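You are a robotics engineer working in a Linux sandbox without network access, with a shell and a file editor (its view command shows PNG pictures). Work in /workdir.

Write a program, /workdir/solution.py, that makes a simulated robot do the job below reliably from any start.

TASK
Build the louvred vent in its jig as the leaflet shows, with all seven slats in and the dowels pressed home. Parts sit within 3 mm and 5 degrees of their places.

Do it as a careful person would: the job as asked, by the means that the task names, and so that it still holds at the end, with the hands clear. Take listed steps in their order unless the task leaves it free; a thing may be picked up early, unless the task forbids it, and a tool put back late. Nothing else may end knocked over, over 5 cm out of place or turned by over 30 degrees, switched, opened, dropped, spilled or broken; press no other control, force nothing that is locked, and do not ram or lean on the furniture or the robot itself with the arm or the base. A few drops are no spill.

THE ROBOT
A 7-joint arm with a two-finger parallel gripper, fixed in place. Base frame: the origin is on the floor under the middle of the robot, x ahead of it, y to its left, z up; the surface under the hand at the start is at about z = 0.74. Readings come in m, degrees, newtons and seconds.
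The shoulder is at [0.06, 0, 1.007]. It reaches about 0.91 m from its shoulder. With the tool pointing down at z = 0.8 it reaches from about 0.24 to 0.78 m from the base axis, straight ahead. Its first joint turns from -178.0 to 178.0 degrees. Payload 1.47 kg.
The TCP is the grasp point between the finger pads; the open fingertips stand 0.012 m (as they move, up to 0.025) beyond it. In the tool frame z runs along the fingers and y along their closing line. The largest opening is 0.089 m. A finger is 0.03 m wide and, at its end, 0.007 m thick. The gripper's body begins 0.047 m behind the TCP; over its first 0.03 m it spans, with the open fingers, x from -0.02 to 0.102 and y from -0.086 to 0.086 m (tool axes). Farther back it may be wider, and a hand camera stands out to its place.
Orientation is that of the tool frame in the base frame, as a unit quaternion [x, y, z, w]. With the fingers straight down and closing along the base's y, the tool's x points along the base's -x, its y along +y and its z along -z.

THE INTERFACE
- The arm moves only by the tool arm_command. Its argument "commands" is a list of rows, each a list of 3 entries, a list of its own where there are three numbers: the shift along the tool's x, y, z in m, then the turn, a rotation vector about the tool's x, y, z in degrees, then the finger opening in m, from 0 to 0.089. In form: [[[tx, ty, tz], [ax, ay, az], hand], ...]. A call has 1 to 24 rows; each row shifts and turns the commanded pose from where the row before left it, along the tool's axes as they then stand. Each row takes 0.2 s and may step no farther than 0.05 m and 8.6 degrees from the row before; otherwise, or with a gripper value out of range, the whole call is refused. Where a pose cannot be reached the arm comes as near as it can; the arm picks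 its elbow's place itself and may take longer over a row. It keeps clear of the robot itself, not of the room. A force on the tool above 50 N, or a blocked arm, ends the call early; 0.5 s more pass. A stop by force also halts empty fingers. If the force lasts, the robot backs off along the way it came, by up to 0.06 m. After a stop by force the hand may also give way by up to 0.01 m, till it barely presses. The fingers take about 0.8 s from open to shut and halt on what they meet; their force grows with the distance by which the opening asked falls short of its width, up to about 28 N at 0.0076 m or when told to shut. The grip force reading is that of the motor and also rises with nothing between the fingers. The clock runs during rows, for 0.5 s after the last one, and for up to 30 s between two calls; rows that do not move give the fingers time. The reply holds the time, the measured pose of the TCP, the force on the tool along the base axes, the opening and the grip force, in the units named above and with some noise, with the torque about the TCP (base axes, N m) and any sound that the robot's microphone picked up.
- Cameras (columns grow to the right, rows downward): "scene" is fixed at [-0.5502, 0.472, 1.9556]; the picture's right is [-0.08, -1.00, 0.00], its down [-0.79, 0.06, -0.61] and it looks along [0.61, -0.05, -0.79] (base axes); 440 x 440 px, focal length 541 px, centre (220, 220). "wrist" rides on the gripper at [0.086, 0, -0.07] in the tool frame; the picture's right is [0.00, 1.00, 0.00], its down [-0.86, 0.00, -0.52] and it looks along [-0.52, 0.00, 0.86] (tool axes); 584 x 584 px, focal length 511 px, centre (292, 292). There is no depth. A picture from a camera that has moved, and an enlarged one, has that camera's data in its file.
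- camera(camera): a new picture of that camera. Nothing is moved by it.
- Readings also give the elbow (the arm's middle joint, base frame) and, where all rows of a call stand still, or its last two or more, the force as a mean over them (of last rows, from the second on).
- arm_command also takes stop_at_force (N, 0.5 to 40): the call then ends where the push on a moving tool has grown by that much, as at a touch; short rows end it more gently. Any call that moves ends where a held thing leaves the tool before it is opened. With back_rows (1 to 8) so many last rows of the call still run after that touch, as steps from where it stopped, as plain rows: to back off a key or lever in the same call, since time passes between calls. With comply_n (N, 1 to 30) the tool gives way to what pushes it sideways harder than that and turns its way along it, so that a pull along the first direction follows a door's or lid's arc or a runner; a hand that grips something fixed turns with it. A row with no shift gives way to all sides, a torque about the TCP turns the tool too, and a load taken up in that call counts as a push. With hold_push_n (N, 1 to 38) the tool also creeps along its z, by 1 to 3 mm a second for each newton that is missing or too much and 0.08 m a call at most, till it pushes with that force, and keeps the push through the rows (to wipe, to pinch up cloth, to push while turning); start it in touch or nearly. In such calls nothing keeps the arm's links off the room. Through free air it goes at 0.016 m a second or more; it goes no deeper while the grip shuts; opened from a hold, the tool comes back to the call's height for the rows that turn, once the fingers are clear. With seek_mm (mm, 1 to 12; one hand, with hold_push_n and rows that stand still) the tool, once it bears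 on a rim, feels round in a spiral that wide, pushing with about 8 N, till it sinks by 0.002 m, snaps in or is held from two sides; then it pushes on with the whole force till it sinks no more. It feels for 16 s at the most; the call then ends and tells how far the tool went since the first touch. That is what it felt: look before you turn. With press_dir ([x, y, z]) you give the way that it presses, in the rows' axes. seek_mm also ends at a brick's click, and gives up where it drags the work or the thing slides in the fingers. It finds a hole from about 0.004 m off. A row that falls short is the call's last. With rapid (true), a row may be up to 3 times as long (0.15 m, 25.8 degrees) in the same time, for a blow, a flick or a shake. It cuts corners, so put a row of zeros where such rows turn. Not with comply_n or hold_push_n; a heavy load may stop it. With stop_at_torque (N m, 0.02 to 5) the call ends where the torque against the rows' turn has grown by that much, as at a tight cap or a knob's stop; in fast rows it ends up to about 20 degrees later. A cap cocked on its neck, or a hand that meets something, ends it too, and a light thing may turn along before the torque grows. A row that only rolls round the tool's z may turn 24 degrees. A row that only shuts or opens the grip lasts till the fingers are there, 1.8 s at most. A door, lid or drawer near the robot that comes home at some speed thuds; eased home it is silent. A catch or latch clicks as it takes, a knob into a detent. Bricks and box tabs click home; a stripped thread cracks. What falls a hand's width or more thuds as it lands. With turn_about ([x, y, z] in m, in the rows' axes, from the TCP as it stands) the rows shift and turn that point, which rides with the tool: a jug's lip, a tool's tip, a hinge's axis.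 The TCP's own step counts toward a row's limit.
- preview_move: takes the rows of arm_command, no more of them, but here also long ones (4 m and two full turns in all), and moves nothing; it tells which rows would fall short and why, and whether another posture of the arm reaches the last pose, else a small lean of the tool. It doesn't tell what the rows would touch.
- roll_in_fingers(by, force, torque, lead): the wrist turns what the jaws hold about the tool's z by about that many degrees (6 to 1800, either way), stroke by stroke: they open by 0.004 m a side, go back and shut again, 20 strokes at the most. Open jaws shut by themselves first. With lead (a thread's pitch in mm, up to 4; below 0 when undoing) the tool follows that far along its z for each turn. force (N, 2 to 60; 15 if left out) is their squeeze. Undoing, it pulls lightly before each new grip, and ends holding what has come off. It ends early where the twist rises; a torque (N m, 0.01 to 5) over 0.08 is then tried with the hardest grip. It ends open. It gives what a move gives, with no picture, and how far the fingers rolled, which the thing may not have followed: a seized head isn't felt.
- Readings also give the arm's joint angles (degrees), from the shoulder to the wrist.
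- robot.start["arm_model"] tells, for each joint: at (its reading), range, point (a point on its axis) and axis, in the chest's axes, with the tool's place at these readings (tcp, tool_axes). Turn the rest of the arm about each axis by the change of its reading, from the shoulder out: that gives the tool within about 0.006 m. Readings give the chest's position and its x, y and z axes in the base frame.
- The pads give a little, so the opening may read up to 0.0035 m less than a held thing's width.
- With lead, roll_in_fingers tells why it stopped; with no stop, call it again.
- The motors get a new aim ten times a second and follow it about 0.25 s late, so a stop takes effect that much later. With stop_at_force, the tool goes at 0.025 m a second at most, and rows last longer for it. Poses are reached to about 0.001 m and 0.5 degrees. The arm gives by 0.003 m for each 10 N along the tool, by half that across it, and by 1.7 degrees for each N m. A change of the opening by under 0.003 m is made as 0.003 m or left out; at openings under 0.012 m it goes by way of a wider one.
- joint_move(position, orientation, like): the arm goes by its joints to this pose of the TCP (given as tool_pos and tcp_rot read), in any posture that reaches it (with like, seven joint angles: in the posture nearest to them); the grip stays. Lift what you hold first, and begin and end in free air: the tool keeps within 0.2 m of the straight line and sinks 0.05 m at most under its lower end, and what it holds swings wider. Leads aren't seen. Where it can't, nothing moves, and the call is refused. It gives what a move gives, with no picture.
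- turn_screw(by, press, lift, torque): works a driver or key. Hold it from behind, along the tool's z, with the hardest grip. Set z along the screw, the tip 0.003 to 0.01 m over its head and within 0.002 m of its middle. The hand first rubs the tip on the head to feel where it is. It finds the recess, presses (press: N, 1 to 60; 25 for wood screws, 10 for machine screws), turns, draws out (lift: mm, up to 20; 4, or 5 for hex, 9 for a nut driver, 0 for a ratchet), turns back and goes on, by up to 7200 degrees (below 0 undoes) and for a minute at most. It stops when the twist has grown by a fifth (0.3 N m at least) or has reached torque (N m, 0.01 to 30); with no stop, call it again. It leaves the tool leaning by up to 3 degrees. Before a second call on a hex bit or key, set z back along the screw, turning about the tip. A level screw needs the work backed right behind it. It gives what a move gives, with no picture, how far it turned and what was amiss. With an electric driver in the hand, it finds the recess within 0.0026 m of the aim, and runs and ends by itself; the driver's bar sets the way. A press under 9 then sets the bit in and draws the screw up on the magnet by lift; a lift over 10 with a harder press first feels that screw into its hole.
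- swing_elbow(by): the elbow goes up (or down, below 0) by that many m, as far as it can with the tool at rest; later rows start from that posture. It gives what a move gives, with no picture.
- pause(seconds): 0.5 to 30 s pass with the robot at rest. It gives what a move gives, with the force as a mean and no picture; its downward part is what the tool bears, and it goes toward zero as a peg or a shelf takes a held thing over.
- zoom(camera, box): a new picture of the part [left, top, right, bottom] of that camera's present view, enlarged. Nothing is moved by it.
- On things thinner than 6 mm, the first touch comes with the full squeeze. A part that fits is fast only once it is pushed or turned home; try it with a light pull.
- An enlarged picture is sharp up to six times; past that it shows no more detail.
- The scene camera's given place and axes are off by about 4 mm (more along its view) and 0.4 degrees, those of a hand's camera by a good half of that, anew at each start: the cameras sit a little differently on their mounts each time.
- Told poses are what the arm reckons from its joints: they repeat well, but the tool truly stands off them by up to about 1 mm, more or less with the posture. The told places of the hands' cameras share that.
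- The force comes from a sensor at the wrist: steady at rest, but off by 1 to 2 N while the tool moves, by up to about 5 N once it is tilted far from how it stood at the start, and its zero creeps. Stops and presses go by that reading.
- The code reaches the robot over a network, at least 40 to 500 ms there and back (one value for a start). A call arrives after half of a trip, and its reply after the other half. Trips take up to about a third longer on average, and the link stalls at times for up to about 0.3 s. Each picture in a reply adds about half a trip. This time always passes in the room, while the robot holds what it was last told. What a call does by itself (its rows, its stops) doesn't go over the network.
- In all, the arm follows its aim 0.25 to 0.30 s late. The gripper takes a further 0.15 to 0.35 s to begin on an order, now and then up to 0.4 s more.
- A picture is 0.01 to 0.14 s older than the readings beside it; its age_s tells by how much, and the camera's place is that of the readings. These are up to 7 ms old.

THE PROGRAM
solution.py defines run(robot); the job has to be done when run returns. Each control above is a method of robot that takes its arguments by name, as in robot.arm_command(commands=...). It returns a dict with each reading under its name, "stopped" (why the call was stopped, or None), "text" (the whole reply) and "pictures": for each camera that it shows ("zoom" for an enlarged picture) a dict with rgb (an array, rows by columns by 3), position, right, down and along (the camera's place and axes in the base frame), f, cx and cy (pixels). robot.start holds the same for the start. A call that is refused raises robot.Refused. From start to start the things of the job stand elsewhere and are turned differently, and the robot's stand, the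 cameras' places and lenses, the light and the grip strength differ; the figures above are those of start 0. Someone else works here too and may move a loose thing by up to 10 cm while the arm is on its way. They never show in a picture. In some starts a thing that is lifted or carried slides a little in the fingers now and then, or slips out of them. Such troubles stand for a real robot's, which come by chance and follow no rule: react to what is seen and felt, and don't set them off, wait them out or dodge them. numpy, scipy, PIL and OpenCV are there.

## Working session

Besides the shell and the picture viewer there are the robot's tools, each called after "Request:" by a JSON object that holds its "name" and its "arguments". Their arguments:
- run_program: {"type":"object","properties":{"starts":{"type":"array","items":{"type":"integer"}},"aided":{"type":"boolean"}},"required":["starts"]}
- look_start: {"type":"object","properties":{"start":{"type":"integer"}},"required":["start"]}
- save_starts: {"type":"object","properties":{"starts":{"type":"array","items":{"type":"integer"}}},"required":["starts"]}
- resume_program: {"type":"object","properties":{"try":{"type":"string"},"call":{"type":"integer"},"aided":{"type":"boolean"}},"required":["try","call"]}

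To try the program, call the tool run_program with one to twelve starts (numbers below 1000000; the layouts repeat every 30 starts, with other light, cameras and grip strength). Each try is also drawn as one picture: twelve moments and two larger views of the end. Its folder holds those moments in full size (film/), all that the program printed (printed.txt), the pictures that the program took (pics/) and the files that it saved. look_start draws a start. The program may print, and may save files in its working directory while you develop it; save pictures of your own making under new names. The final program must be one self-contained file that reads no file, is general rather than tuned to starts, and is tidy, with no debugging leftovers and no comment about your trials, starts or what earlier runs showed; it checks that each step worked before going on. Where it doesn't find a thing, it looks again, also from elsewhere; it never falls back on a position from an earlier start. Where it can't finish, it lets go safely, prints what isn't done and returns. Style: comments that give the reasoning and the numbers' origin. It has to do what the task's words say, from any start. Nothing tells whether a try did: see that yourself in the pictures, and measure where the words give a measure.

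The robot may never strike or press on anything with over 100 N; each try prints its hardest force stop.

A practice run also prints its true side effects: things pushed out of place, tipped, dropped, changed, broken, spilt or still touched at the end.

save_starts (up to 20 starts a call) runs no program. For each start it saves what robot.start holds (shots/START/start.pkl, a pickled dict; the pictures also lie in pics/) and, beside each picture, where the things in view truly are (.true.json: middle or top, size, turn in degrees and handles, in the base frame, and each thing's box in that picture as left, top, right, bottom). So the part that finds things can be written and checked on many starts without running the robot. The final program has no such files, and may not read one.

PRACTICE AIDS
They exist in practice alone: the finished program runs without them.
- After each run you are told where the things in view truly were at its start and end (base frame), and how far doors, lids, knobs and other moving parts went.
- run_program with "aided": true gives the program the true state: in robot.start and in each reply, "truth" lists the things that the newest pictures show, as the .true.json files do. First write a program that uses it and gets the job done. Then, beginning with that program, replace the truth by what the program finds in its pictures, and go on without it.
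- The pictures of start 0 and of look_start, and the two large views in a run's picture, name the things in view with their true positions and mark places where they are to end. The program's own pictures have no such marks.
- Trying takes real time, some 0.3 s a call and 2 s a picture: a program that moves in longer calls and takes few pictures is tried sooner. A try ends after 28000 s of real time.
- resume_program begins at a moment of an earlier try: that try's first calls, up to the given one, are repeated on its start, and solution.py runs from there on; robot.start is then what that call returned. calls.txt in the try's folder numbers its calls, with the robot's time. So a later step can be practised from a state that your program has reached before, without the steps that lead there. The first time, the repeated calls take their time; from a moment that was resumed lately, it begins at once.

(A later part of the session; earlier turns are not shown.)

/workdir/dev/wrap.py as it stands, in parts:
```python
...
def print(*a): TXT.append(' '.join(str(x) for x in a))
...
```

```bash
cd /workdir && sed -n 1,420p src/g_build.py
```

```text
# ---------------------------------------------------------------------------- the job

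TOLD_LEVEL = 0.74
SIDES, ENDS = {1: 'left', -1: 'right'}, {-1: 'near', 1: 'far'}
# The leaflet's steps in its order, as name: (kind, side, place along the jambs).
STEPS = {**{kind.name: (kind, side, 0) for side, kind in JAMBS.items()},
         **{f'{ENDS[end]} rail': (RAIL, 0, end * SOCKET_X) for end in ENDS},
         **{f'slat {i + 1}': (SLAT, 0, x) for i, x in enumerate(MOUTHS)},
         **{f'{ENDS[end]} {SIDES[side]} dowel': (DOWEL, side, end * HOLE_X) for side in SIDES for end in ENDS},
         **{f'{SIDES[side]} strip': (STRIP, side, 0) for side in SIDES}}


def view(target, bearing, tilt, distance):
    """The tool's pose for a picture of the target; the camera looks `tilt` from straight down toward `bearing`."""
    return (shift(*target) @ turn('z', bearing) @ DOWN @ turn('y', tilt) @ turn('z', 90) @ shift(z=-distance)
            @ inv(WRIST_CAMERA))


class Builder:
    def __init__(self, robot):
        self.robot, self.arm, self.camera = robot, Arm(robot), Camera()
        self.kinematics = self.arm.kinematics
        self.planner = Planner(self.kinematics)
        self.level = TOLD_LEVEL
        self.jig = self.leaflet = None
        self.measured_up = False
        self.survey_shifts = itertools.cycle([(0, 0), (0.04, 0.04), (-0.04, -0.04), (0.04, -0.04)])
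        self.loose, self.built, self.done = [], {}, set()
        self.tried = []                            # the hand's poses at the picks of the present step
        self.held = self.hold = self.grip = None   # the thing in the hand, its pose in the tool frame, its grip
        self.grain = None                          # the marks on it
        self.engaged = None                        # the seat whose guides it may be in

    # ------------------------------------------------------------------ what is where

    @property
    def bench(self):
        return self.jig @ shift(z=-PLATE)

    def fixtures(self):
        boxes = boxes_of(self.built.values())
        if self.jig is not None:
            boxes += placed(self.jig, JIG_BOXES)
        if self.leaflet is not None:
            boxes += placed(self.leaflet, LEAFLET_BOXES)
        return boxes

    def room(self, but=None):
        """All that is known to stand about, with the robot's own foot."""
        foot = placed(pose(pos=self.kinematics.shoulder), [box((-0.06, 0.06), (-0.06, 0.06), (-0.27, -0.1))])
        return Room(foot + self.fixtures() + boxes_of(thing for thing in self.loose if thing is not but),
                    [] if self.jig is None else placed(self.bench, WALLS), self.level)

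    def hand(self):
        """What it holds may have slid down by some millimetres."""
        if not self.held:
            return Hand(self.arm.opening)
        load = [(self.hold @ shift(*-by * self.grip.way), self.held.kind.half) for by in (0, 0.012)]
        return Hand(self.grip.width, load)

    def station(self, x):
        """The frame midway between the jambs, x along them."""
        left, right = (apply(self.built[JAMBS[side].name].pose, (x, 0, 0)) for side in (1, -1))
        return flat(*(left + right) / 2, heading(left - right) - 90)

    def seat(self, name):
        kind, side, x = STEPS[name]
        both_ways = HALF_TURNS[:2]
        if kind in JAMB_SIDES:
            return Seat(name, kind, self.jig @ shift(0, side * JAMB_Y, kind.half[2]), [np.eye(4)], 0.0135, JAMB_ENTRY)
        if kind is RAIL:
            return Seat(name, kind, self.station(x) @ turn('z', 90), both_ways, 0.046, tight=0.02)
        if kind is SLAT:
            # The grooves fall away from the robot at 45 degrees and hold a slat's middle 21 mm under their mouths.
            frame = self.station(x + 0.021) @ shift(z=0.002) @ turn('y', -45) @ turn('z', 90)
            return Seat(name, kind, frame, both_ways, 0.0585, SLAT_ENTRY, least=0.041, most=0.029)
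        top = self.built[JAMBS[side].name].pose @ shift(x, side * HOLE_Y, JAMB_HALF[2])
        if kind is STRIP:
            return Seat(name, kind, top @ shift(z=kind.half[2]), both_ways, 0.014)
        lies = [turn('z', a) @ turn('y', b) for a in range(0, 360, 30) for b in (90, -90)]
        return Seat(name, kind, top @ shift(z=kind.half[0] - HOLE_DEPTH), lies, HOLE_DEPTH,
                    least=0.012, most=0.006, push=8, tight=0.012)

    # ------------------------------------------------------------------ moving and looking

    def travel(self, goal, height=0.06):
        """The tallest loose things, the slats in their block, stand 0.058 m high; go over them wherever they may be."""
        arm, q = self.arm, self.kinematics.solve(goal, strict=False)
        if q is None:
            raise NoWay('a pose is out of reach')
        room, hand = self.room(self.held), self.hand()
        poses = self.planner.route((arm.aim, arm.joints), (goal, q), room, hand, height)
        if poses is None and hand.lowest(arm.aim) < self.level + 0.1:
            self.rise(0.06)   # the arm may be too folded or stretched to lift the hand straight up
            poses = self.planner.route((arm.aim, arm.joints), (goal, q), room, hand, height)
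        if poses is None:
            raise NoWay('no clear way was found')
        arm.move(*poses, step=0.03 if self.held else 0.045, degrees=8.4, rest=1)
        for step in self.planner.swing(arm.joints, arm.joints if self.held else q, room, hand):
            arm.take_posture(step)

    def rise(self, by):
        """Feel the way up, and a little toward an easy reach; a stretched arm cannot go straight up at all."""
        arm, at = self.arm, self.arm.aim[:3, 3]
        inward = turn('z', self.kinematics.bearing(at))[:3, 0] * np.sign(0.45 - self.kinematics.radius(at))
        shares = (0.4, 0.8) if arm.joints[3] < STRAIGHT + 22 else (0, 0.25)
        arm.follow([shift(*inward * by * share) @ raised(arm.aim, up) for share, up in zip(shares, (by / 2, by))],
                   step=0.005, stop_at_force=6)

    def snap(self):
        picture = Picture(self.robot.camera(camera='wrist')['pictures']['wrist'], self.camera)
        picture.cover(placed(picture.tool, finger_boxes(self.arm.reply['width'])), 1.5 * MM)
        return picture

    def look_from(self, views, height):
        """A picture from the first of these poses that the arm reaches with ease, or None."""
        room, hand = self.room(), Hand(OPEN)
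        self.arm.opening = OPEN
        for T in views:
            q = self.planner.posture(T, room)
            if q is not None and self.kinematics.strain(q) < 0.5 and room.gap(T, hand) > 0.03:
                with contextlib.suppress(NoWay):
                    self.travel(T, height)
                    return self.snap()
        return None

    def look_down_on(self, targets):
        """Pictures from 0.45 m up, which keeps the hand above the leaflet."""
        if abs(wrap(self.kinematics.bearing(targets[-1]) - self.arm.joints[0])) < abs(
                wrap(self.kinematics.bearing(targets[0]) - self.arm.joints[0])):
            targets = targets[::-1]
        pictures = [self.look_from((view(target, self.kinematics.bearing(target), tilt, 0.45 / np.cos(np.radians(tilt)))
                                    for tilt in (0, 10, -10, 20, -20, 30, -31, 40)), 0.28) for target in targets]
        if not any(pictures):
            raise Trouble('the hand cannot get over the bench')
        return [picture for picture in pictures if picture]

    def look_round_jig(self, sides):
        """Pictures that each hold the whole jig, from these bearings in its frame."""
        ahead = heading(self.jig[:3, 0])
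        pictures = [self.look_from((view(self.jig[:3, 3], ahead + side + off, tilt, 0.33) for off in (0, 20, -20)
                                    for tilt in ((-25, -15) if side else (5, -5, -15))), 0.14) for side in sides]
        return [picture for picture in pictures if picture]

    def look_round_part(self, kind, T):
        """Pictures that each hold the whole part, from its four sides."""
        distance = np.clip(2.4 * kind.half[0], 0.22, 0.34)
        pictures = [self.look_from((view(T[:3, 3], heading(T[:3, 0]) + side + off, tilt, distance) for off, tilt in
                                    ((0, -25), (25, -25), (-25, -25), (180, 20), (0, -12), (180, 8))), 0.16)
                    for side in (90, 0, -90, 180)]
        return [picture for picture in pictures if picture]

    def survey(self):
        """Pictures of all the bench in reach, each time from other places."""
        x, y = next(self.survey_shifts)
        return self.look_down_on([apply(self.bench, (x + across, y + along, 0)) for along, order in
                                  ((-0.42, 1), (-0.14, -1), (0.14, 1), (0.42, -1)) for across in (-0.05, 0.2)[::order]])

    def find_jig(self):
        """First in the fixed camera's picture, else in a sweep of the wrist camera."""
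        shoulder = self.kinematics.shoulder
        self.jig = find_jig([Picture(self.robot.start['pictures']['scene'], Camera())], self.level, shoulder)
        for radius in (0.45, 0.55):
            if self.jig is None:
                arc = [apply(flat(*shoulder[:2], self.level, a), (radius, 0, 0)) for a in range(-75, 76, 25)]
                self.jig = find_jig(self.look_down_on(arc), self.level, shoulder)
        if self.jig is None:
            raise Trouble('the jig was not found')

    def feel_plate(self):
        """Pictures can't well tell the plate's height from the camera's own, so touch it: slowly, as it is hard."""
        arm = self.arm
        arm.opening = 0
        home = flat(*self.jig[:3, 3], self.kinematics.bearing(self.jig[:3, 3])) @ DOWN @ shift(z=-tip(0))
        self.travel(raised(home, 0.03))
        if not arm.follow([raised(home, -0.02)], step=0.002, stop_at_force=3):
            raise Trouble('the jig\'s plate was not felt')
        self.jig = raised(self.jig, arm.measured[2, 3] - home[2, 3])
        self.level = self.jig[2, 3] - PLATE
        arm.move(raised(home, 0.04))

    def calibrate(self):
        """The jig's place and the wrist camera's mounting, from the screws seen from three sides."""
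        pictures = []
        for sides in ((90, 0, -90), (-60, 30, 120)):
            pictures += self.look_round_jig(sides)
            self.camera.error = np.eye(4)
            (_, T), = Plan(pictures, self.jig @ shift(z=JIG_RIM_Z), (-0.25, 0.25), (-0.2, 0.2), 0.003).search(
                JIG_RIMS, np.arange(-4, 5), 1)
            T, _, _ = fit(JIG_RIMS, T, pictures, [0.004, 0.004, 0, 0, 0, 1],
                          camera_spread=[0.004, 0.004, 0.004, 0.3, 0.3, 0.3])
            T = T @ shift(z=-JIG_RIM_Z)
            stops = apply(T, [[(x, y, 0.0135) for y in np.linspace(-0.06, 0.06, 25)] for x in (-0.159, 0.159)])
            colours = np.vstack([picture.sample(stops, np.eye(3)).reshape(-1, 3) for picture in pictures])
            self.camera.gain *= JIG_WOOD / np.nanmedian(colours, 0)
            for _ in range(3):
                T, share, count = fit(JIG_SCREWS, T, pictures, [0.002, 0.002, 0, 0, 0, 0.5],
                                      camera_spread=[0.002, 0.002, 0.002, 0.3, 0.3, 0.3])
            if share > 0.5 and count > 150:
                self.jig = T
                return
        raise Trouble('the jig could not be measured')

    def take_stock(self, needed, pictures=None):
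        """Find what is not built in. For the kinds that are needed now, seek fallen parts too and look twice."""
        wanted = {kind: kind.count - sum(thing.kind is kind for thing in self.built.values()) for kind in KINDS}
        pictures, before = pictures or self.survey(), self.loose

        def missing(kind):
            return wanted[kind] - sum(thing.kind is kind for thing in self.loose)

        for last in (False, True):
            leaflet = find_leaflet(pictures, self.bench, AREA)
            self.leaflet = self.leaflet if leaflet is None else leaflet
            self.loose = find_things(pictures, self.bench, AREA, wanted, self.fixtures())
            # What does not show again may be hidden by a fallen part. It stays listed and is checked in its turn.
            for thing in sorted(before, key=lambda thing: thing.stray):
                twins = boxes_of(other for other in self.loose if other.kind is thing.kind)
                if missing(thing.kind) and (thing.kind not in needed if thing.stray else
                                            gap(apply(thing.pose, thing.kind.points), twins) > 0.018):
                    self.loose.append(thing)
            for kind in needed:
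                guesses = [thing.pose for thing in before if thing.kind is kind and thing.stray]
                while missing(kind) and (last or guesses) and self.find_fallen(kind, pictures, guesses):
                    pass
            if last or self.leaflet is not None and not any(missing(kind) for kind in needed):
                return
            pictures = pictures + self.survey()

    def find_fallen(self, kind, pictures, guesses):
        """Seek a part that may lie any way up, in the survey and then from close by; returns whether it is found."""
        known = self.loose + list(self.built.values())
        alike = boxes_of(thing for thing in known if thing.kind.red == kind.red)
        if self.leaflet is not None:   # its drawings have the parts' colours
            alike += placed(self.leaflet, LEAFLET_BOXES)
        unlike = boxes_of(thing for thing in known if thing.kind.red != kind.red) + placed(self.jig, JIG_BOXES[:1])
        (unlike if kind.red else alike).extend(placed(self.jig, JIG_BOXES[1:]))
        screens, swing = alike + unlike, np.degrees(2 * MM / kind.half)
        T, cover = Leftovers(pictures, kind.red, self.bench, alike, unlike).search(kind.half, guesses)
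        # A part that lies on others of its colour hardly stands out from above, so also look where it was lost.
        for T in [T] * int(cover > 0.3) + guesses[:1]:
            pictures = pictures + self.look_round_part(kind, T)
            T, cover = Leftovers(pictures, kind.red, self.bench, alike, unlike).search(kind.half, [T] + guesses)
            if cover < 0.5:
                continue
            for _ in range(2):
                T, share, _ = fit(balanced(kind.outline, 4), T, pictures,
                                  [0.004, 0.002, 0.002, min(swing[1:]), swing[0], swing[0]], kind.tint, screens)
            if share > 0.53:   # true parts reach 0.6 and more, look-alikes 0.47
                T = right_way_up(kind, settled(kind, T, self.level), pictures, screens)
                self.loose.append(Thing(kind, T, stray=True))
                return True
        return False

    def look_into_jig(self, side):
        """A picture from the left (1) or the right; the jambs, which the jig leaves some play, are measured anew."""
        pictures = self.look_round_jig([90 * side]) or self.look_round_jig([0])
        if not pictures:
            raise Trouble('the jig cannot be looked into')
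        for side, kind in JAMBS.items():
            if kind.name in self.built:
                jamb = self.built[kind.name]
                T, share, count = fit(jamb_top(side), jamb.pose, pictures, [0.0012, 0.0012, 0, 0, 0, 0.3], RED,
                                      boxes_of(thing for thing in self.built.values() if thing.kind in (DOWEL, STRIP)))
                if share > 0.4 and count > 100:
                    jamb.pose = T
        return pictures

    def see_seated(self, seat, pictures):
        """How far the seat's part shows from home along its way in, or None where it does not show there."""
        kind, home = seat.kind, seat.frame @ seat.lies[0]
        screens = boxes_of(thing for name, thing in self.built.items() if name != seat.name)
        screens += placed(self.jig, JIG_BOXES)
        # Only a slat's way in runs across the view; the depth of the other parts is felt.
        edges, spread = ((SLAT_TOP, [0.0003, 0.0003, 0.008, 0, 0.5, 0.1]) if kind is SLAT else
                         (kind.edges, [0.001, 0.001, 0.001, 0, 0, 0.3]))
        T, share, count = fit(edges, home, pictures, spread, kind.tint, screens)
        return seat.error(T)[0] if share > 0.4 and count > 8 and right_way_round(kind, T, pictures, screens) else None

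    # ------------------------------------------------------------------ picking up

    def hover(self, T, way):
        over = self.planner.lookout(T, way, self.room())
        if over is None:
            raise Trouble('there is no room for the hand')
        self.arm.opening = OPEN
        self.travel(over)

    def see_part(self, thing, grip):
        """Measure a loose part's pose anew from where the hand is about to take it."""
        kind, face = thing.kind, thing.pose @ grip.face
        picture = self.snap()
        if face[2, 2] > 0.9999:          # it lies flat
            spread = [0.0025, 0.002, 0, 0, 0, min(5, np.degrees(0.0015 / kind.half[0]))]
        elif abs(face[2, 0]) > 0.9999:   # it stands on end
            spread = [0, 0.0025, 0.0025, 3, 0.5, 3]
        else:
            spread = [0.002, 0.002, 0.0015, 2, 1, 1]
        screens = self.room(thing).boxes
        found = fit_closely(grip.edges, face, picture, spread, kind.tint, screens)
        if found is None and thing.stray:   # the grip on a fallen part may leave neither of its ends in view
            found = fit_closely(grip.edges, face, picture, [0, *spread[1:]], kind.tint, screens)
        if (found is None or wood_share(kind, found, grip.half, [picture]) < 0.8
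                or thing.pose[2, 2] > 0.9 and not right_way_round(kind, found @ inv(grip.face), [picture], screens)):
            thing.stray = True
            raise Trouble(f'the {kind.name} is not where it was')
        thing.pose = found @ inv(grip.face)
        self.grain = Grain(picture, found, grip.half) if kind.red else None

    def pick(self, thing, grip):
        arm, kind = self.arm, thing.kind
        self.tried.append(thing.pose @ grip.entry)
        self.hover(thing.pose @ grip.entry, thing.pose[:3, :3] @ grip.way)
        if not thing.play:
            self.see_part(thing, grip)
        at, way = thing.pose @ grip.entry, thing.pose[:3, :3] @ grip.way
        wide = grip.wide + 2 * thing.play
        arm.set_fingers(wide)
        sunk, over = 0.0, shift(*0.03 * way) @ at
        if way[2] > 0.9999 and bare_hand(grip.width).lowest(at) < self.level + 2 * MM:
            # The pads have to reach nearly down to the bench, so they feel for it.
            touched = arm.follow([over, raised(at, 0.004)], step=0.005, stop_at_force=4) or arm.follow(
                [raised(at, -0.008)], step=0.001, stop_at_force=3)
            arm.follow([raised(arm.aim, -0.001)], rest=1)   # at a stop the hand may have backed off the bench
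            sunk = self.level - Hand(arm.opening).lowest(arm.measured)
            blocked = not touched or abs(sunk) > 3.5 * MM
            if not blocked:
                at = raised(at, -sunk)
                arm.move(at)
        else:
            blocked = arm.follow([over, at], step=0.005, stop_at_force=5)
            if blocked and apart(arm.measured, at)[0] < 2.5 * MM:   # the pads have met what the part lies on
                at, blocked = shift(*0.8 * MM * way) @ arm.measured, False
                arm.move(at)
        if blocked:
            arm.follow([over])
            raise Trouble(f'the fingers met something beside the {kind.name}')
        tool, idle = raised(arm.measured, sunk), arm.reply['ft_force'][2]
        if not -4 * MM < arm.set_fingers(0) - grip.width < 1.5 * MM:
            arm.set_fingers(wide)
            arm.follow([over])
            raise Trouble(f'the fingers did not close on the {kind.name}')
        # The pads centre the part and square it; its place along them stays as it was seen.
        hold = inv(tool) @ thing.pose @ grip.tipped
        square = inv(grip.tool)[:3, :3]
        swivel = np.degrees(rotvec(pose(hold[:3, :3] @ square.T))[1])
        self.held, self.grip = thing, grip
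        self.hold = pose(turn('y', swivel)[:3, :3] @ square, hold[:3, 3] * [1, 0, 1])
        self.loose.remove(thing)
        over_plate = first_hit(raised(thing.pose, 0.1)[:3, 3], -UP[None], placed(self.jig, JIG_BOXES[:1]))[0] < np.inf
        if over_plate and len(self.built) > len(JAMBS):
            self.draw_out(idle)
        else:
            arm.move(raised(at, 0.022), step=0.005, stop_at_force=15)

    def draw_out(self, idle):
        """Lift a part that has fallen into the frame clear of it; a slat that slopes like the grooves goes along them.

        One that takes the frame along pulls with 2 N or more beyond its weight, and is lowered again.
        """
        arm, thing, start = self.arm, self.held, self.arm.aim
        grooves = self.jig @ turn('y', -45)
        way = grooves[:3, 2] if thing.kind is SLAT and abs(thing.pose[:3, 1] @ grooves[:3, 0]) > 0.9 else UP
        depth = self.jig[2, 3] + 2 * JAMB_HALF[2] - apply(thing.pose, thing.kind.points)[:, 2].min()
        length = max(depth + 0.005, 0.022) / way[2]
        goal, _ = self.planner.shifted(start, arm.joints, length * way, bend=5)
        for share in np.linspace(0, 1, int(length / 0.009) + 2)[1:]:
            stopped = arm.follow([between(start, goal, share)], step=0.005, rest=2, stop_at_force=8)
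            if stopped or idle - arm.reply['ft_force'][2] > thing.kind.weight + 1.6:
                arm.follow([start], step=0.005, stop_at_force=8)
                self.loose.append(thing)
                self.let_go(thing.pose[:3, :3] @ self.grip.way)
                raise Trouble(f'the {thing.kind.name} is caught in the frame')

    def holds(self):
        return self.held is not None and self.arm.reply['width'] > self.grip.width - 4 * MM

    def see_hold(self, picture):
        """Measure how the part lies in the fingers, where it can slide and swivel; returns whether it was seen.

        The camera lies in the plane of these moves, so it tells them apart by how wide the part shows,
        and red wood also by its grain.
        """
        kind, grip, pivot = self.held.kind, self.grip, shift(*self.grip.pivot)
        if not self.holds():
            raise Trouble(f'the {kind.name} slipped out of the fingers')
        guess, found, spreads = picture.tool @ self.hold @ grip.face, None, [(3, 4, 2), (4, 6, 6)]
        if kind.red:
            T, match = self.grain.locate(picture, guess, grip.pivot)
            # True matches mostly reach 0.6. False ones reach 0.57 far off, where the grain shows small.
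            if match > 0.52 + apart(T, guess)[0] / 0.2:
                guess, found, spreads = T, T, [(1, 1, 1)]
        least = 0.65 if kind is SLAT else 0.4   # one long edge, which gives 0.5, also fits a slat that has swivelled
        for along, down, swivel in spreads:
            T = fit_closely(moved(inv(pivot), grip.edges), guess @ pivot, picture,
                            [along * MM, 0.5 * MM, down * MM, 0.2, swivel, 0.2], kind.tint, self.fixtures(), least)
            if T is not None:
                found = T @ inv(pivot)
                break
        if found is not None:
            self.hold = inv(picture.tool) @ found @ inv(grip.face)
            self.grain = Grain(picture, found, grip.half) if kind.red else None
        return found is not None

    # ------------------------------------------------------------------ building in

    def see_frame(self, picture):
        """Where the jambs show from this very posture, as a small move of the whole frame."""
        if not all(kind.name in self.built for kind in JAMBS.values()):
            return np.eye(4)
        centre = picture.tool @ self.hold
        picture.cover([(centre, self.held.kind.half)], 1.5 * MM)
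        centre = pose(pos=centre[:3, 3])
        edges = np.vstack([moved(inv(centre) @ self.built[kind.name].pose, jamb_top(side))
                           for side, kind in JAMBS.items()])
        screens = boxes_of(thing for thing in self.built.values() if thing.kind in (DOWEL, STRIP))
        T, share, count = fit(edges, centre, [picture], [0.0022, 0.0022, 0.0015, 0, 0, 0.2], RED, screens)
        return T @ inv(centre) if share > 0.35 and count > 15 else np.eye(4)
```

```bash
cd /workdir && sed -n 421,900p src/g_build.py
```

```text
    def before(self, seat, lie):
        """The hand's pose for a picture of the held part together with its guides."""
        T = seat.backed(seat.frame @ lie @ inv(self.hold), seat.travel + 0.015)
        if seat.kind is STRIP:   # it would hide its dowels, so look from beside them
            return shift(*0.035 * np.sign(apply(inv(self.jig), seat.frame[:3, 3])[1]) * self.jig[:3, 1]) @ T
        ahead = np.sign(T[:3, 0] @ seat.frame[:3, 0]) * seat.frame[:3, 0]
        if seat.kind is RAIL:    # its tail shows best over the dark plate
            return shift(*-0.025 * ahead) @ T
        if seat.kind is SLAT:    # its end has to show over the jamb, as pale things may lie beyond that
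            eye = (T @ WRIST_CAMERA)[:3, 3] - seat.frame[:3, 3]
            end = SLAT_HALF[0] * ahead + (seat.travel + 0.015 + SLAT_HALF[2]) * seat.frame[:3, 2]
            behind = end + (end - eye) * (JAMB_HALF[2] - end[2]) / (end - eye)[2]
            return shift(*np.clip(JAMB_Y - behind @ ahead, -0.05, 0) * ahead) @ T
        return T

    def enter(self, seat, lie, drift, aim):
        """One try at the seat; returns whether the part is in."""
        arm = self.arm
        frame, tool = drift @ seat.frame @ shift(aim[0] * MM, aim[1] * MM), lie @ inv(self.hold)
        home = frame @ tool
        short = self.planner.release(seat, seat.frame @ tool, self.room(), self.grip, least=0)
        if short is None:
            raise Trouble(f'the {seat.name} has slid too far in the fingers')
        first, *others = (frame @ station @ tool for station in seat.stations(1 if tool[0, 0] > 0 else -1, aim[2]))
        arm.move(*[seat.backed(first, 0.008)] * 2, first, step=0.012, rest=2)
        idle = np.array([arm.reply['ft_force'], arm.reply['torque']])

        def caught(force, torque):
            # A part that catches at one end swivels between the pads, which takes 0.2 to 0.4 N m but hardly any force.
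            felt = [arm.reply['ft_force'], arm.reply['torque']] - idle
            return np.linalg.norm(felt[0]) > force or abs(felt[1] @ home[:3, 1]) > torque

        self.engaged = seat
        # The arm lags its aim, so it rests at each corner.
        stopped = arm.follow([T for T in others for _ in range(3)], step=0.002, stop_at_force=seat.push)
        # Sliding on its guides takes a jamb up to 10 N and any other part up to 4.5 N.
        if seat.kind is SLAT:
            hindered = stopped or caught(5.5, 0.18)
        else:
            hindered = caught(12 if seat.kind in JAMB_SIDES else 5, 0.25)
        entered = (arm.measured[:3, 3] - home[:3, 3]) @ frame[:3, 2] < seat.travel - 2.5 * MM and not hindered
        if entered:
            for _ in range(2):   # a first stop may be a mere touch
                if not arm.follow([seat.backed(home, short or -1.5 * MM)], step=0.003, rest=2, stop_at_force=seat.push):
                    break
            entered = not (short and caught(7, 0.25))
        picture = self.snap()
        if not self.see_hold(picture) and seat.kind is SLAT:
            return False
        T = inv(drift) @ picture.tool @ self.hold
        along, _, angle = seat.error(T)
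        if seat.kind is RAIL and along + RAIL.half[0] * np.sin(np.radians(angle)) < seat.travel - 0.015:
            return True   # both tails are in; if it sticks it would lift the jambs, so it is pressed home instead
        return entered and seat.guides(T)

    def back_out(self):
        """Draw the held part out of its guides; returns False if it is stuck there."""
        arm, seat = self.arm, self.engaged
        by = seat.foot(seat.frame @ seat.lies[0]) + seat.travel + 0.012 - seat.foot(arm.aim @ self.hold)
        # The first millimetres take the push off. After that a pull of 7 N would lift the whole frame.
        for T, force in ((seat.backed(arm.aim, 0.004), 20), (seat.backed(arm.aim, max(by, 0.005)), 5)):
            if arm.follow([T], step=0.004, stop_at_force=force):
                return False
        self.engaged = None
        return True

    def insert(self, seat, lie):
        """Take the held part into its seat.

        A part that has swivelled far in the fingers is not measured well enough and has to be picked anew.
        That goes for any slat that has missed, as its thin edge hardly shows a swivel.
        """
        hold = self.hold
        for aim in AIMS:
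            picture = self.snap()
            if not self.see_hold(picture):
                raise Trouble(f'the {seat.kind.name} is not seen in the fingers')
            if self.enter(seat, lie, self.see_frame(picture), aim) or not self.back_out():
                return
            if (seat.kind is SLAT or apart(hold, self.hold)[1] > 10
                    or self.kinematics.solve_from(self.before(seat, lie), self.arm.joints) is None):
                break
            self.arm.move(self.before(seat, lie), step=0.008, rest=1)
            self.arm.take_posture(self.arm.joints)
        raise Trouble(f'the {seat.name} does not go in')

    def bear(self, seat, home, idle, force, until):
        """Push on till the hand is `until` before home or has borne on with that force; returns how far it stays short.

        The arm gives sideways under a push, by up to 0.4 of it, which would cock and wedge a dowel.
        So it goes in small steps, each of which also steers the side force out (the arm gives 0.35 mm per N).
        """
        arm, way, borne = self.arm, seat.frame[:3, 2], 0
        for _ in range(40):
            felt = np.array(arm.reply['ft_force']) - idle
            left, push = (arm.measured[:3, 3] - home[:3, 3]) @ way, felt @ way
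            borne += push > force
            step = 0.35 * (felt - push * way) - np.clip(0.3 * (force + 1 - push), -1, 2) * way
            if left < until or borne > 3 or arm.follow([shift(*step * MM) @ arm.aim], rest=2):
                break
        return left

    def insert_dowel(self, seat, lie):
        """The pads hide how a dowel lies in them, so it feels for its hole. Once in, a pull would lift the jamb."""
        arm = self.arm
        home = self.see_frame(self.snap()) @ seat.frame @ lie @ inv(self.hold)
        for aim in DOWEL_AIMS:
            aside = apply(turn('z', heading(home[:3, 0])), (*aim, 0)) * MM
            arm.move(shift(*aside) @ seat.backed(home, seat.travel + 0.004), step=0.006, rest=3)
            idle = np.array(arm.reply['ft_force'])
            self.engaged = seat
            # It sinks 5 mm into its hole before the fit tightens.
            if self.bear(seat, home, idle, 3, seat.travel - 0.004) < seat.travel - 0.003:
                self.bear(seat, home, idle, seat.push, seat.most + 1.5 * MM)
                if self.holds():
                    return
            if not self.holds() or not self.back_out():
                break
        raise Trouble(f'the {seat.name} does not go in')

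    def let_go(self, way):
        """Open a little and draw the fingers back the way they came, as far as the arm reaches."""
        arm = self.arm
        self.held = self.engaged = None
        arm.set_fingers(self.grip.loose)
        arm.follow([self.planner.shifted(arm.aim, arm.joints, 0.035 * way, bend=3)[0]], step=0.009)

    def press(self, seat, spot, start, force):
        """Push a spot (in the seat's frame) home with the shut fingers; returns how far it stays short."""
        arm, hand = self.arm, Hand(0)
        room = self.room()
        point = apply(seat.frame, spot)
        options = []
        for a in range(0, 360, 90):
            T = flat(*point, heading(self.jig[:3, 0]) + a) @ DOWN @ shift(z=-tip(0))
            q = self.planner.posture(T, room)
            if q is not None and room.gap(raised(T, 0.002), hand) > 0:
                options.append((self.kinematics.strain(q) + abs(q[6] - arm.joints[6]) / 400, a, T))
        if not options:
            raise Trouble(f'the fingers cannot get at the {seat.name}')
        home = min(options, key=lambda option: option[:2])[2]
        arm.opening = 0
        self.travel(seat.backed(home, start + 0.008), 0.085)
        idle = np.array(arm.reply['ft_force'])
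        arm.follow([seat.backed(home, -0.004)], step=0.002, stop_at_force=4)
        left = (arm.measured[:3, 3] - home[:3, 3]) @ seat.frame[:3, 2]
        if left < seat.travel - 2 * MM:   # else it rests on the rim of its guides
            left = self.bear(seat, home, idle, force, -2.5 * MM)
        arm.follow([seat.backed(home, max(left, 0) + by) for by in (0.003, 0.02)], step=0.008)
        return left

    # ------------------------------------------------------------------ parts that lie awkwardly

    def free_spots(self, thing, axis):
        """Seats for a thing with this axis upright, the handiest first: at an easy reach, and near the jig."""
        kind, boxes = thing.kind, self.room(thing).boxes
        lies = [(turn('y', 90), turn('x', 90), np.eye(4))[axis] @ twin for twin in HALF_TURNS]
        if kind is SLAT and axis != 1:   # it is too thin to stand by itself
            slats = boxes_of(other for other in self.loose if other.kind is SLAT and other is not thing)
            for block, slot in itertools.product((other for other in self.loose if other.kind is SLAT_BLOCK), SLOTS):
                T = block.pose @ shift(0, slot, SLOT_FLOOR - SLAT_BLOCK.half[2] + kind.half[axis])
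                if gap(apply(T @ lies[0], kind.points), slats) > 0.012:
                    yield Seat('slot', kind, T, lies, 0.016)
            return
        spots = [flat(*apply(self.bench, (x, y, kind.half[axis])), heading(self.jig[:3, 0]) + a)
                 for a in range(0, 180, 30)
                 for x, y in itertools.product(*(np.arange(low + 0.08, high - 0.08, 0.04) for low, high in BENCH))]
        spots.sort(key=lambda T: 3 * abs(self.kinematics.radius(T[:3, 3]) - 0.42) + apart(T, self.jig)[0])
        for T in spots:
            points = apply(T @ lies[0], kind.points)
            on_bench = apply(inv(self.bench), points)[:, :2, None] - BENCH
            if (on_bench * [1, -1]).min() > 0.04 and gap(points, boxes) > 0.025:
                yield Seat('bench', kind, T, lies, 0.004)

    def set_down(self, T):
        """Lower the held part to T, or till something bears it if it has slid in the fingers.

        A slat feels for its slot, where it sinks 16 mm deeper than beside it; 8 N also set it straight in the fingers.
        """
        arm, thing = self.arm, self.held
        in_slot, highest = thing.kind is SLAT and abs(T[2, 1]) < 0.5, 0
        self.travel(raised(T @ inv(self.hold), 0.04))
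        seen = thing.kind.red and self.see_hold(self.snap())
        for aside in 2 * SLOT_AIMS:
            home = T @ shift(y=aside * MM) @ inv(self.hold)
            arm.move(raised(home, 0.036), step=0.008, rest=1)
            if not (self.holds() and arm.follow([raised(home, -0.012)], step=0.002, stop_at_force=8 if in_slot else 3)):
                raise Trouble(f'nothing was felt under the {thing.kind.name}')
            left = arm.measured[2, 3] - home[2, 3]
            highest = max(highest, left)
            if not in_slot or left < max(0.007, highest - 0.011):
                place = (arm.measured @ self.hold)[:3, 3]
                on_something = seen and left > 5 * MM
                thing.pose = pose(T[:3, :3], [*place[:2], place[2] if on_something else T[2, 3]])
                self.loose.append(thing)
                return self.let_go(T[:3, :3] @ self.grip.way)
            arm.move(raised(home, 0.036))
        raise Trouble('the slat does not go into its slot')

    def takes(self, thing, choices, room):
        """The grips that can be taken on a thing, but for those that were tried in vain."""
        fresh = [grip for grip in choices
                 if not any(np.less(apart(thing.pose @ grip.entry, T), (0.008, 8)).all() for T in self.tried)]
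        return self.planner.takes(thing, fresh, room)

    def stage(self, thing, choices, axis, onward, seat=None):
        """Move a part with one of these grips so that this axis is upright; returns whether that could be done.

        Where it is put down, one of the onward grips has to take it, and to the seat if one is given.
        """
        planner, kind, room, options = self.planner, thing.kind, self.room(thing), []
        takes = list(itertools.islice(self.takes(thing, choices, room), 8))
        for spot in itertools.islice(self.free_spots(thing, axis), 150 * bool(takes)):
            for lie in spot.lies:
                move = planner.transfer(takes, Seat(spot.name, kind, spot.frame, [lie], spot.travel), room)
                if move:
                    there = self.takes(Thing(kind, spot.frame @ lie), onward, room)
                    next_move = planner.transfer(there, seat, room) if seat else next(there, None)
                    if next_move:
                        options.append((move[0] + next_move[0], spot.frame @ lie, move[1]))
            if len(options) > 7:
                break
        if options:
            _, T, grip = min(options, key=lambda option: option[0])
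            self.pick(thing, grip)
            self.set_down(T)
        return bool(options)

    def rearrange(self, thing, seat):
        """Bring a part that cannot be built in from where it lies one move nearer to that; returns whether it could.

        One that lies on its side is stood on end, where the fingers get at its other faces. If it lies too
        cramped for the leaning hand that this takes, it is first moved into the open.
        """
        kind = thing.kind
        upright, sideways, inverted = ([grip for grip in FALLEN_GRIPS[kind] if round(grip.way[2]) == up]
                                       for up in (1, 0, -1))
        upright = CARRYING_GRIPS[kind] + upright * thing.stray
        tipping = [grip for grip in sideways + inverted if grip.lean >= 45]
        return self.stage(thing, upright, 2, FITTING_GRIPS[kind], seat) or thing.stray and (
            self.stage(thing, tipping, 0, upright)
            or self.stage(thing, sideways, 1, tipping)
            or self.stage(thing, upright + inverted, 2, upright + tipping))

    def drag(self, thing):
        """Slide a part that no grip gets at into the open, with the shut fingertips pressed on it."""
        arm, room, hand, options = self.arm, self.room(thing), bare_hand(0), []
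        above = thing.pose[:3, 3] + 0.4 * UP
        top = above - UP * first_hit(above, -UP[None], thing.boxes)[0]
        points = apply(raised(thing.pose, 2 * MM), thing.kind.points)
        for a, b in itertools.product(range(0, 360, 30), range(0, 360, 45)):
            by, T = 0.05 * turn('z', a)[:3, 0], flat(*top, heading(thing.pose[:3, 0]) + b) @ DOWN @ shift(z=-tip(0))
            on_bench = apply(inv(self.bench), top + by)[:2, None] - BENCH
            gaps = [gap(points + part * by, room.boxes) for part in (0, 0.3, 1)]
            if (on_bench * [1, -1]).min() > 0.04 and gaps[1] > min(gaps[0], 0) - MM:
                cost = sum(self.planner.stand(shift(*part * by) @ T, UP, room, hand)[0] for part in (0, 1))
                options.append((cost - gaps[2] / 0.01, T, by))
        cost, T, by = min(options, key=lambda option: option[0], default=(np.inf, None, None))
        if cost == np.inf:
            self.tried = []   # all that is left is to try the same grips again
            raise Trouble(f'no grip takes the {thing.kind.name} from where it lies')
        arm.opening = 0
        self.travel(raised(T, 0.02))
        if arm.follow([raised(T, -0.006)], step=0.002, stop_at_force=4):
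            arm.follow([shift(*by) @ raised(arm.aim, -MM)], step=0.005, stop_at_force=12)
        self.rise(0.04)
        thing.stray = True
        self.take_stock([thing.kind])

    def rake_in(self, strip):
        room, options = self.room(), []
        for rake, along in itertools.product(RAKES, np.arange(-0.16, 0.161, 0.04)):
            T = strip.pose @ shift(along) @ rake.tool
            inward = -T[:3, 0] * [1, 1, 0] / np.linalg.norm(T[:2, 0])
            if inward @ (T[:3, 3] - self.kinematics.shoulder) < 0:
                cost, _ = self.planner.stand(T, UP, room, bare_hand(OPEN))
                options.append((rake.cost + cost + abs(along) / 0.04, T, inward))
        cost, T, inward = min(options, key=lambda option: option[0])
        if cost == np.inf:
            raise Trouble('a cover strip is out of reach')
        arm = self.arm
        self.hover(T, UP)
        if not arm.follow([raised(T, 0.03), T], step=0.005, stop_at_force=4):
            arm.follow([shift(*inward * 0.09) @ T], step=0.005, stop_at_force=6)
        arm.follow([shift(*-inward * 0.006) @ arm.aim, raised(arm.aim, 0.06)], step=0.01)
        self.loose.remove(strip)
        self.take_stock([STRIP])

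    # ------------------------------------------------------------------ the steps

    def plan(self, seat):
        """The handiest loose part for the seat, its grip and how it is to lie there.

        A fallen part goes first, as it may lie on others.
        """
        for _ in range(5):
            things = sorted((thing for thing in self.loose if thing.kind is seat.kind),
                            key=lambda thing: (not thing.stray, self.kinematics.radius(thing.pose[:3, 3])))
            if not things:
                raise Trouble(f'no {seat.kind.name} is to be found')
            for stray in (True, False):
                group = [thing for thing in things if thing.stray == stray]
                for thing in group:
                    room = self.room(thing)
                    # The grips for building in are too exact to be taken on a part that leans by over 4 degrees.
                    plan = thing.pose[2, 2] > 0.997 and self.planner.transfer(
                        self.takes(thing, FITTING_GRIPS[seat.kind], room), seat, room)
                    if plan:
                        return thing, *plan[1:]
                if any(self.rearrange(thing, seat) for thing in group):
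                    break
            else:
                far = self.kinematics.radius(things[0].pose[:3, 3]) > 0.55
                (self.rake_in if seat.kind is STRIP and far else self.drag)(things[0])
        raise Trouble(f'no grip takes the {seat.name} to its place')

    def fetch(self, seat):
        """Get a part into the seat's guides, unless one has fallen in by itself."""
        thing = next((thing for thing in self.loose if thing.kind is seat.kind and seat.guides(thing.pose)), None)
        if thing:
            self.loose.remove(thing)
        else:
            thing, grip, lie = self.plan(seat)
            self.pick(thing, grip)
            self.travel(self.before(seat, lie))
            (self.insert_dowel if seat.kind is DOWEL else self.insert)(seat, lie)
            thing.pose = self.arm.measured @ self.hold
            self.let_go(seat.frame[:3, 2])
        thing.short = seat.least if seat.kind is DOWEL else seat.error(thing.pose)[0]
        thing.pose = seat.frame @ seat.lies[0]
        self.built[seat.name] = thing

    def build_in(self, name):
        seat = self.seat(name)
        kind = seat.kind
        if name not in self.built:
            self.fetch(seat)
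        thing = self.built[name]
        if kind is not SLAT:
            # A dowel's press fit takes 10 to 14 N. A part is home where twice that gains no more way.
            for force in (28, 36):
                if thing.short > (1.5 if kind is DOWEL else 2) * MM:
                    thing.short = self.press(seat, (0, 0, kind.half[0 if kind is DOWEL else 2]), seat.travel, force)
            if thing.short > 2.8 * MM:
                if thing.short > seat.tight:   # it rests on something and has to come off again
                    self.strike_off(name)
                raise Trouble(f'the {name} stands {thing.short / MM:.0f} mm proud')
        for _ in range(3):
            left = self.check(name)
            if left < 2 * MM:
                self.done.add(name)
                self.tried = []
                return
            if kind is SLAT:   # its own weight has not taken it all the way
                self.press(seat, (0, -0.0028, SLAT_HALF[2] - 0.0006), left, 10)
        raise Trouble(f'the {name} stays {left / MM:.0f} mm short of home')

    def check(self, name):
        """How far a part that was let go of shows from home; it is struck off if no picture shows it there."""
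        first = STEPS[name][1] or -np.sign(self.arm.joints[6])
        for side in (first, -first):
            pictures = self.look_into_jig(side)
            left = self.see_seated(self.seat(name), pictures)
            if left is not None:
                return left
        self.strike_off(name)
        raise Trouble(f'the {name} is not seen in its place')

    def strike_off(self, name):
        thing = self.built.pop(name)
        thing.stray = True
        self.loose.append(thing)
        self.done.discard(name)

    def put_back(self):
        """To where it came from; or to a free spot, if it came from where it had fallen."""
        thing, grip = self.held, copy.copy(self.grip)
        grip.tool = inv(self.hold)
        for spot in itertools.islice(self.free_spots(thing, 1 if abs(grip.way[1]) > 0.5 else 2), 150 * thing.stray):
            plan = self.planner.transfer([(0, grip, self.arm.joints)], spot, self.room())
            if plan:
                return self.set_down(spot.frame @ plan[2])
        return self.set_down(thing.pose)

    def free_hand(self):
        """Put down what is still in the hand, at worst on what lies under it, and lift the hand off the work."""
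        arm = self.arm
        for attempt in range(3):
            with contextlib.suppress(Trouble):
                arm.follow([arm.aim])
                if not self.holds() or self.engaged and not self.back_out():
                    break
                if attempt == 2:
                    height = self.hand().lowest(arm.aim) - self.level
                    arm.follow([raised(arm.aim, -height - 0.02)], step=0.005, stop_at_force=3)
                    break
                if attempt:
                    self.held.stray = True
                    self.rise(0.03)
                self.put_back()
        if self.held:
            thing, seat = self.held, self.engaged
            thing.pose = arm.measured @ self.hold
            if not seat:   # till it is seen, take it to have fallen straight down
                thing.pose = raised(thing.pose, self.level - apply(thing.pose, thing.kind.points)[:, 2].min())
            thing.stray = True
            self.loose.append(thing)
            self.let_go(seat.frame[:3, 2] if seat else UP)
        self.rise(0.04)

    def recover(self):
        """After a trouble, look at everything afresh.

        Till a rail joins them, a jamb may have been knocked out; after that, only the whole frame.
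        """
        self.free_hand()
        if len(self.built) <= len(JAMBS):
            for name in list(self.built):
                with contextlib.suppress(Trouble):
                    self.check(name)
        elif not any(self.see_seated(self.seat(name), pictures) is not None
                     for pictures in map(self.look_into_jig, SIDES) for name in list(self.built)[:4]):
            raise Trouble('the frame is no longer in its jig')
        if self.measured_up:
            self.take_stock([STEPS[self.to_do()[0]][0]])

    def prepare(self):
        self.find_jig()
        pictures = self.survey()
        self.leaflet = find_leaflet(pictures, self.bench, AREA)
        self.feel_plate()
        self.calibrate()
        self.measured_up = True
        self.take_stock(PARTS, pictures)

    def to_do(self):
        return [name for name in STEPS if name not in self.done]

    def work(self):
        """Take the steps in their order; give up after ten troubles in a row."""
        troubles = 0
        for _ in range(3 * len(STEPS)):
            if not self.to_do() or troubles == 10:
                return
            try:
                if troubles:
                    self.recover()
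                if not self.measured_up:
                    self.prepare()
                self.build_in(self.to_do()[0])
                troubles = 0
            except (Trouble, self.robot.Refused, ValueError) as trouble:   # the last from a fit with nothing to go by
                print(f'Trouble: {trouble}.')
                troubles += 1


def run(robot):
    builder = Builder(robot)
    try:
        builder.work()
    finally:
        if builder.to_do():
            with contextlib.suppress(Trouble, robot.Refused):
                builder.free_hand()
                builder.rise(0.1)
            print('Not done: ' + ', '.join(builder.to_do()) + '.')
        else:   # the last check has left the hand 0.2 m over the work
            print('The vent is built.')
```

```bash
cd /workdir && grep -n -i -E "trial|earlier|practice|truth|debug|start [0-9]|layout|open\(|pickle|imwrite|\.save" solution.py; grep -n "print(" solution.py; python - <<'E'
import ast,re,collections
src=open('/workdir/solution.py').read()
t=ast.parse(src)
names=collections.Counter(re.findall(r'[A-Za-z_][A-Za-z_0-9]*',src))
defs=[n.name for n in ast.walk(t) if isinstance(n,(ast.FunctionDef,ast.ClassDef))]
for n in t.body:
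    if isinstance(n,ast.Assign):
        for x in ast.walk(n):
            if isinstance(x,ast.Name) and isinstance(x.ctx,ast.Store): defs.append(x.id)
print([d for d in defs if names[d]<2])
E
```

```text
2237:                print(f'Trouble: {trouble}.')
2250:            print('Not done: ' + ', '.join(builder.to_do()) + '.')
2252:            print('The vent is built.')
['run']
```

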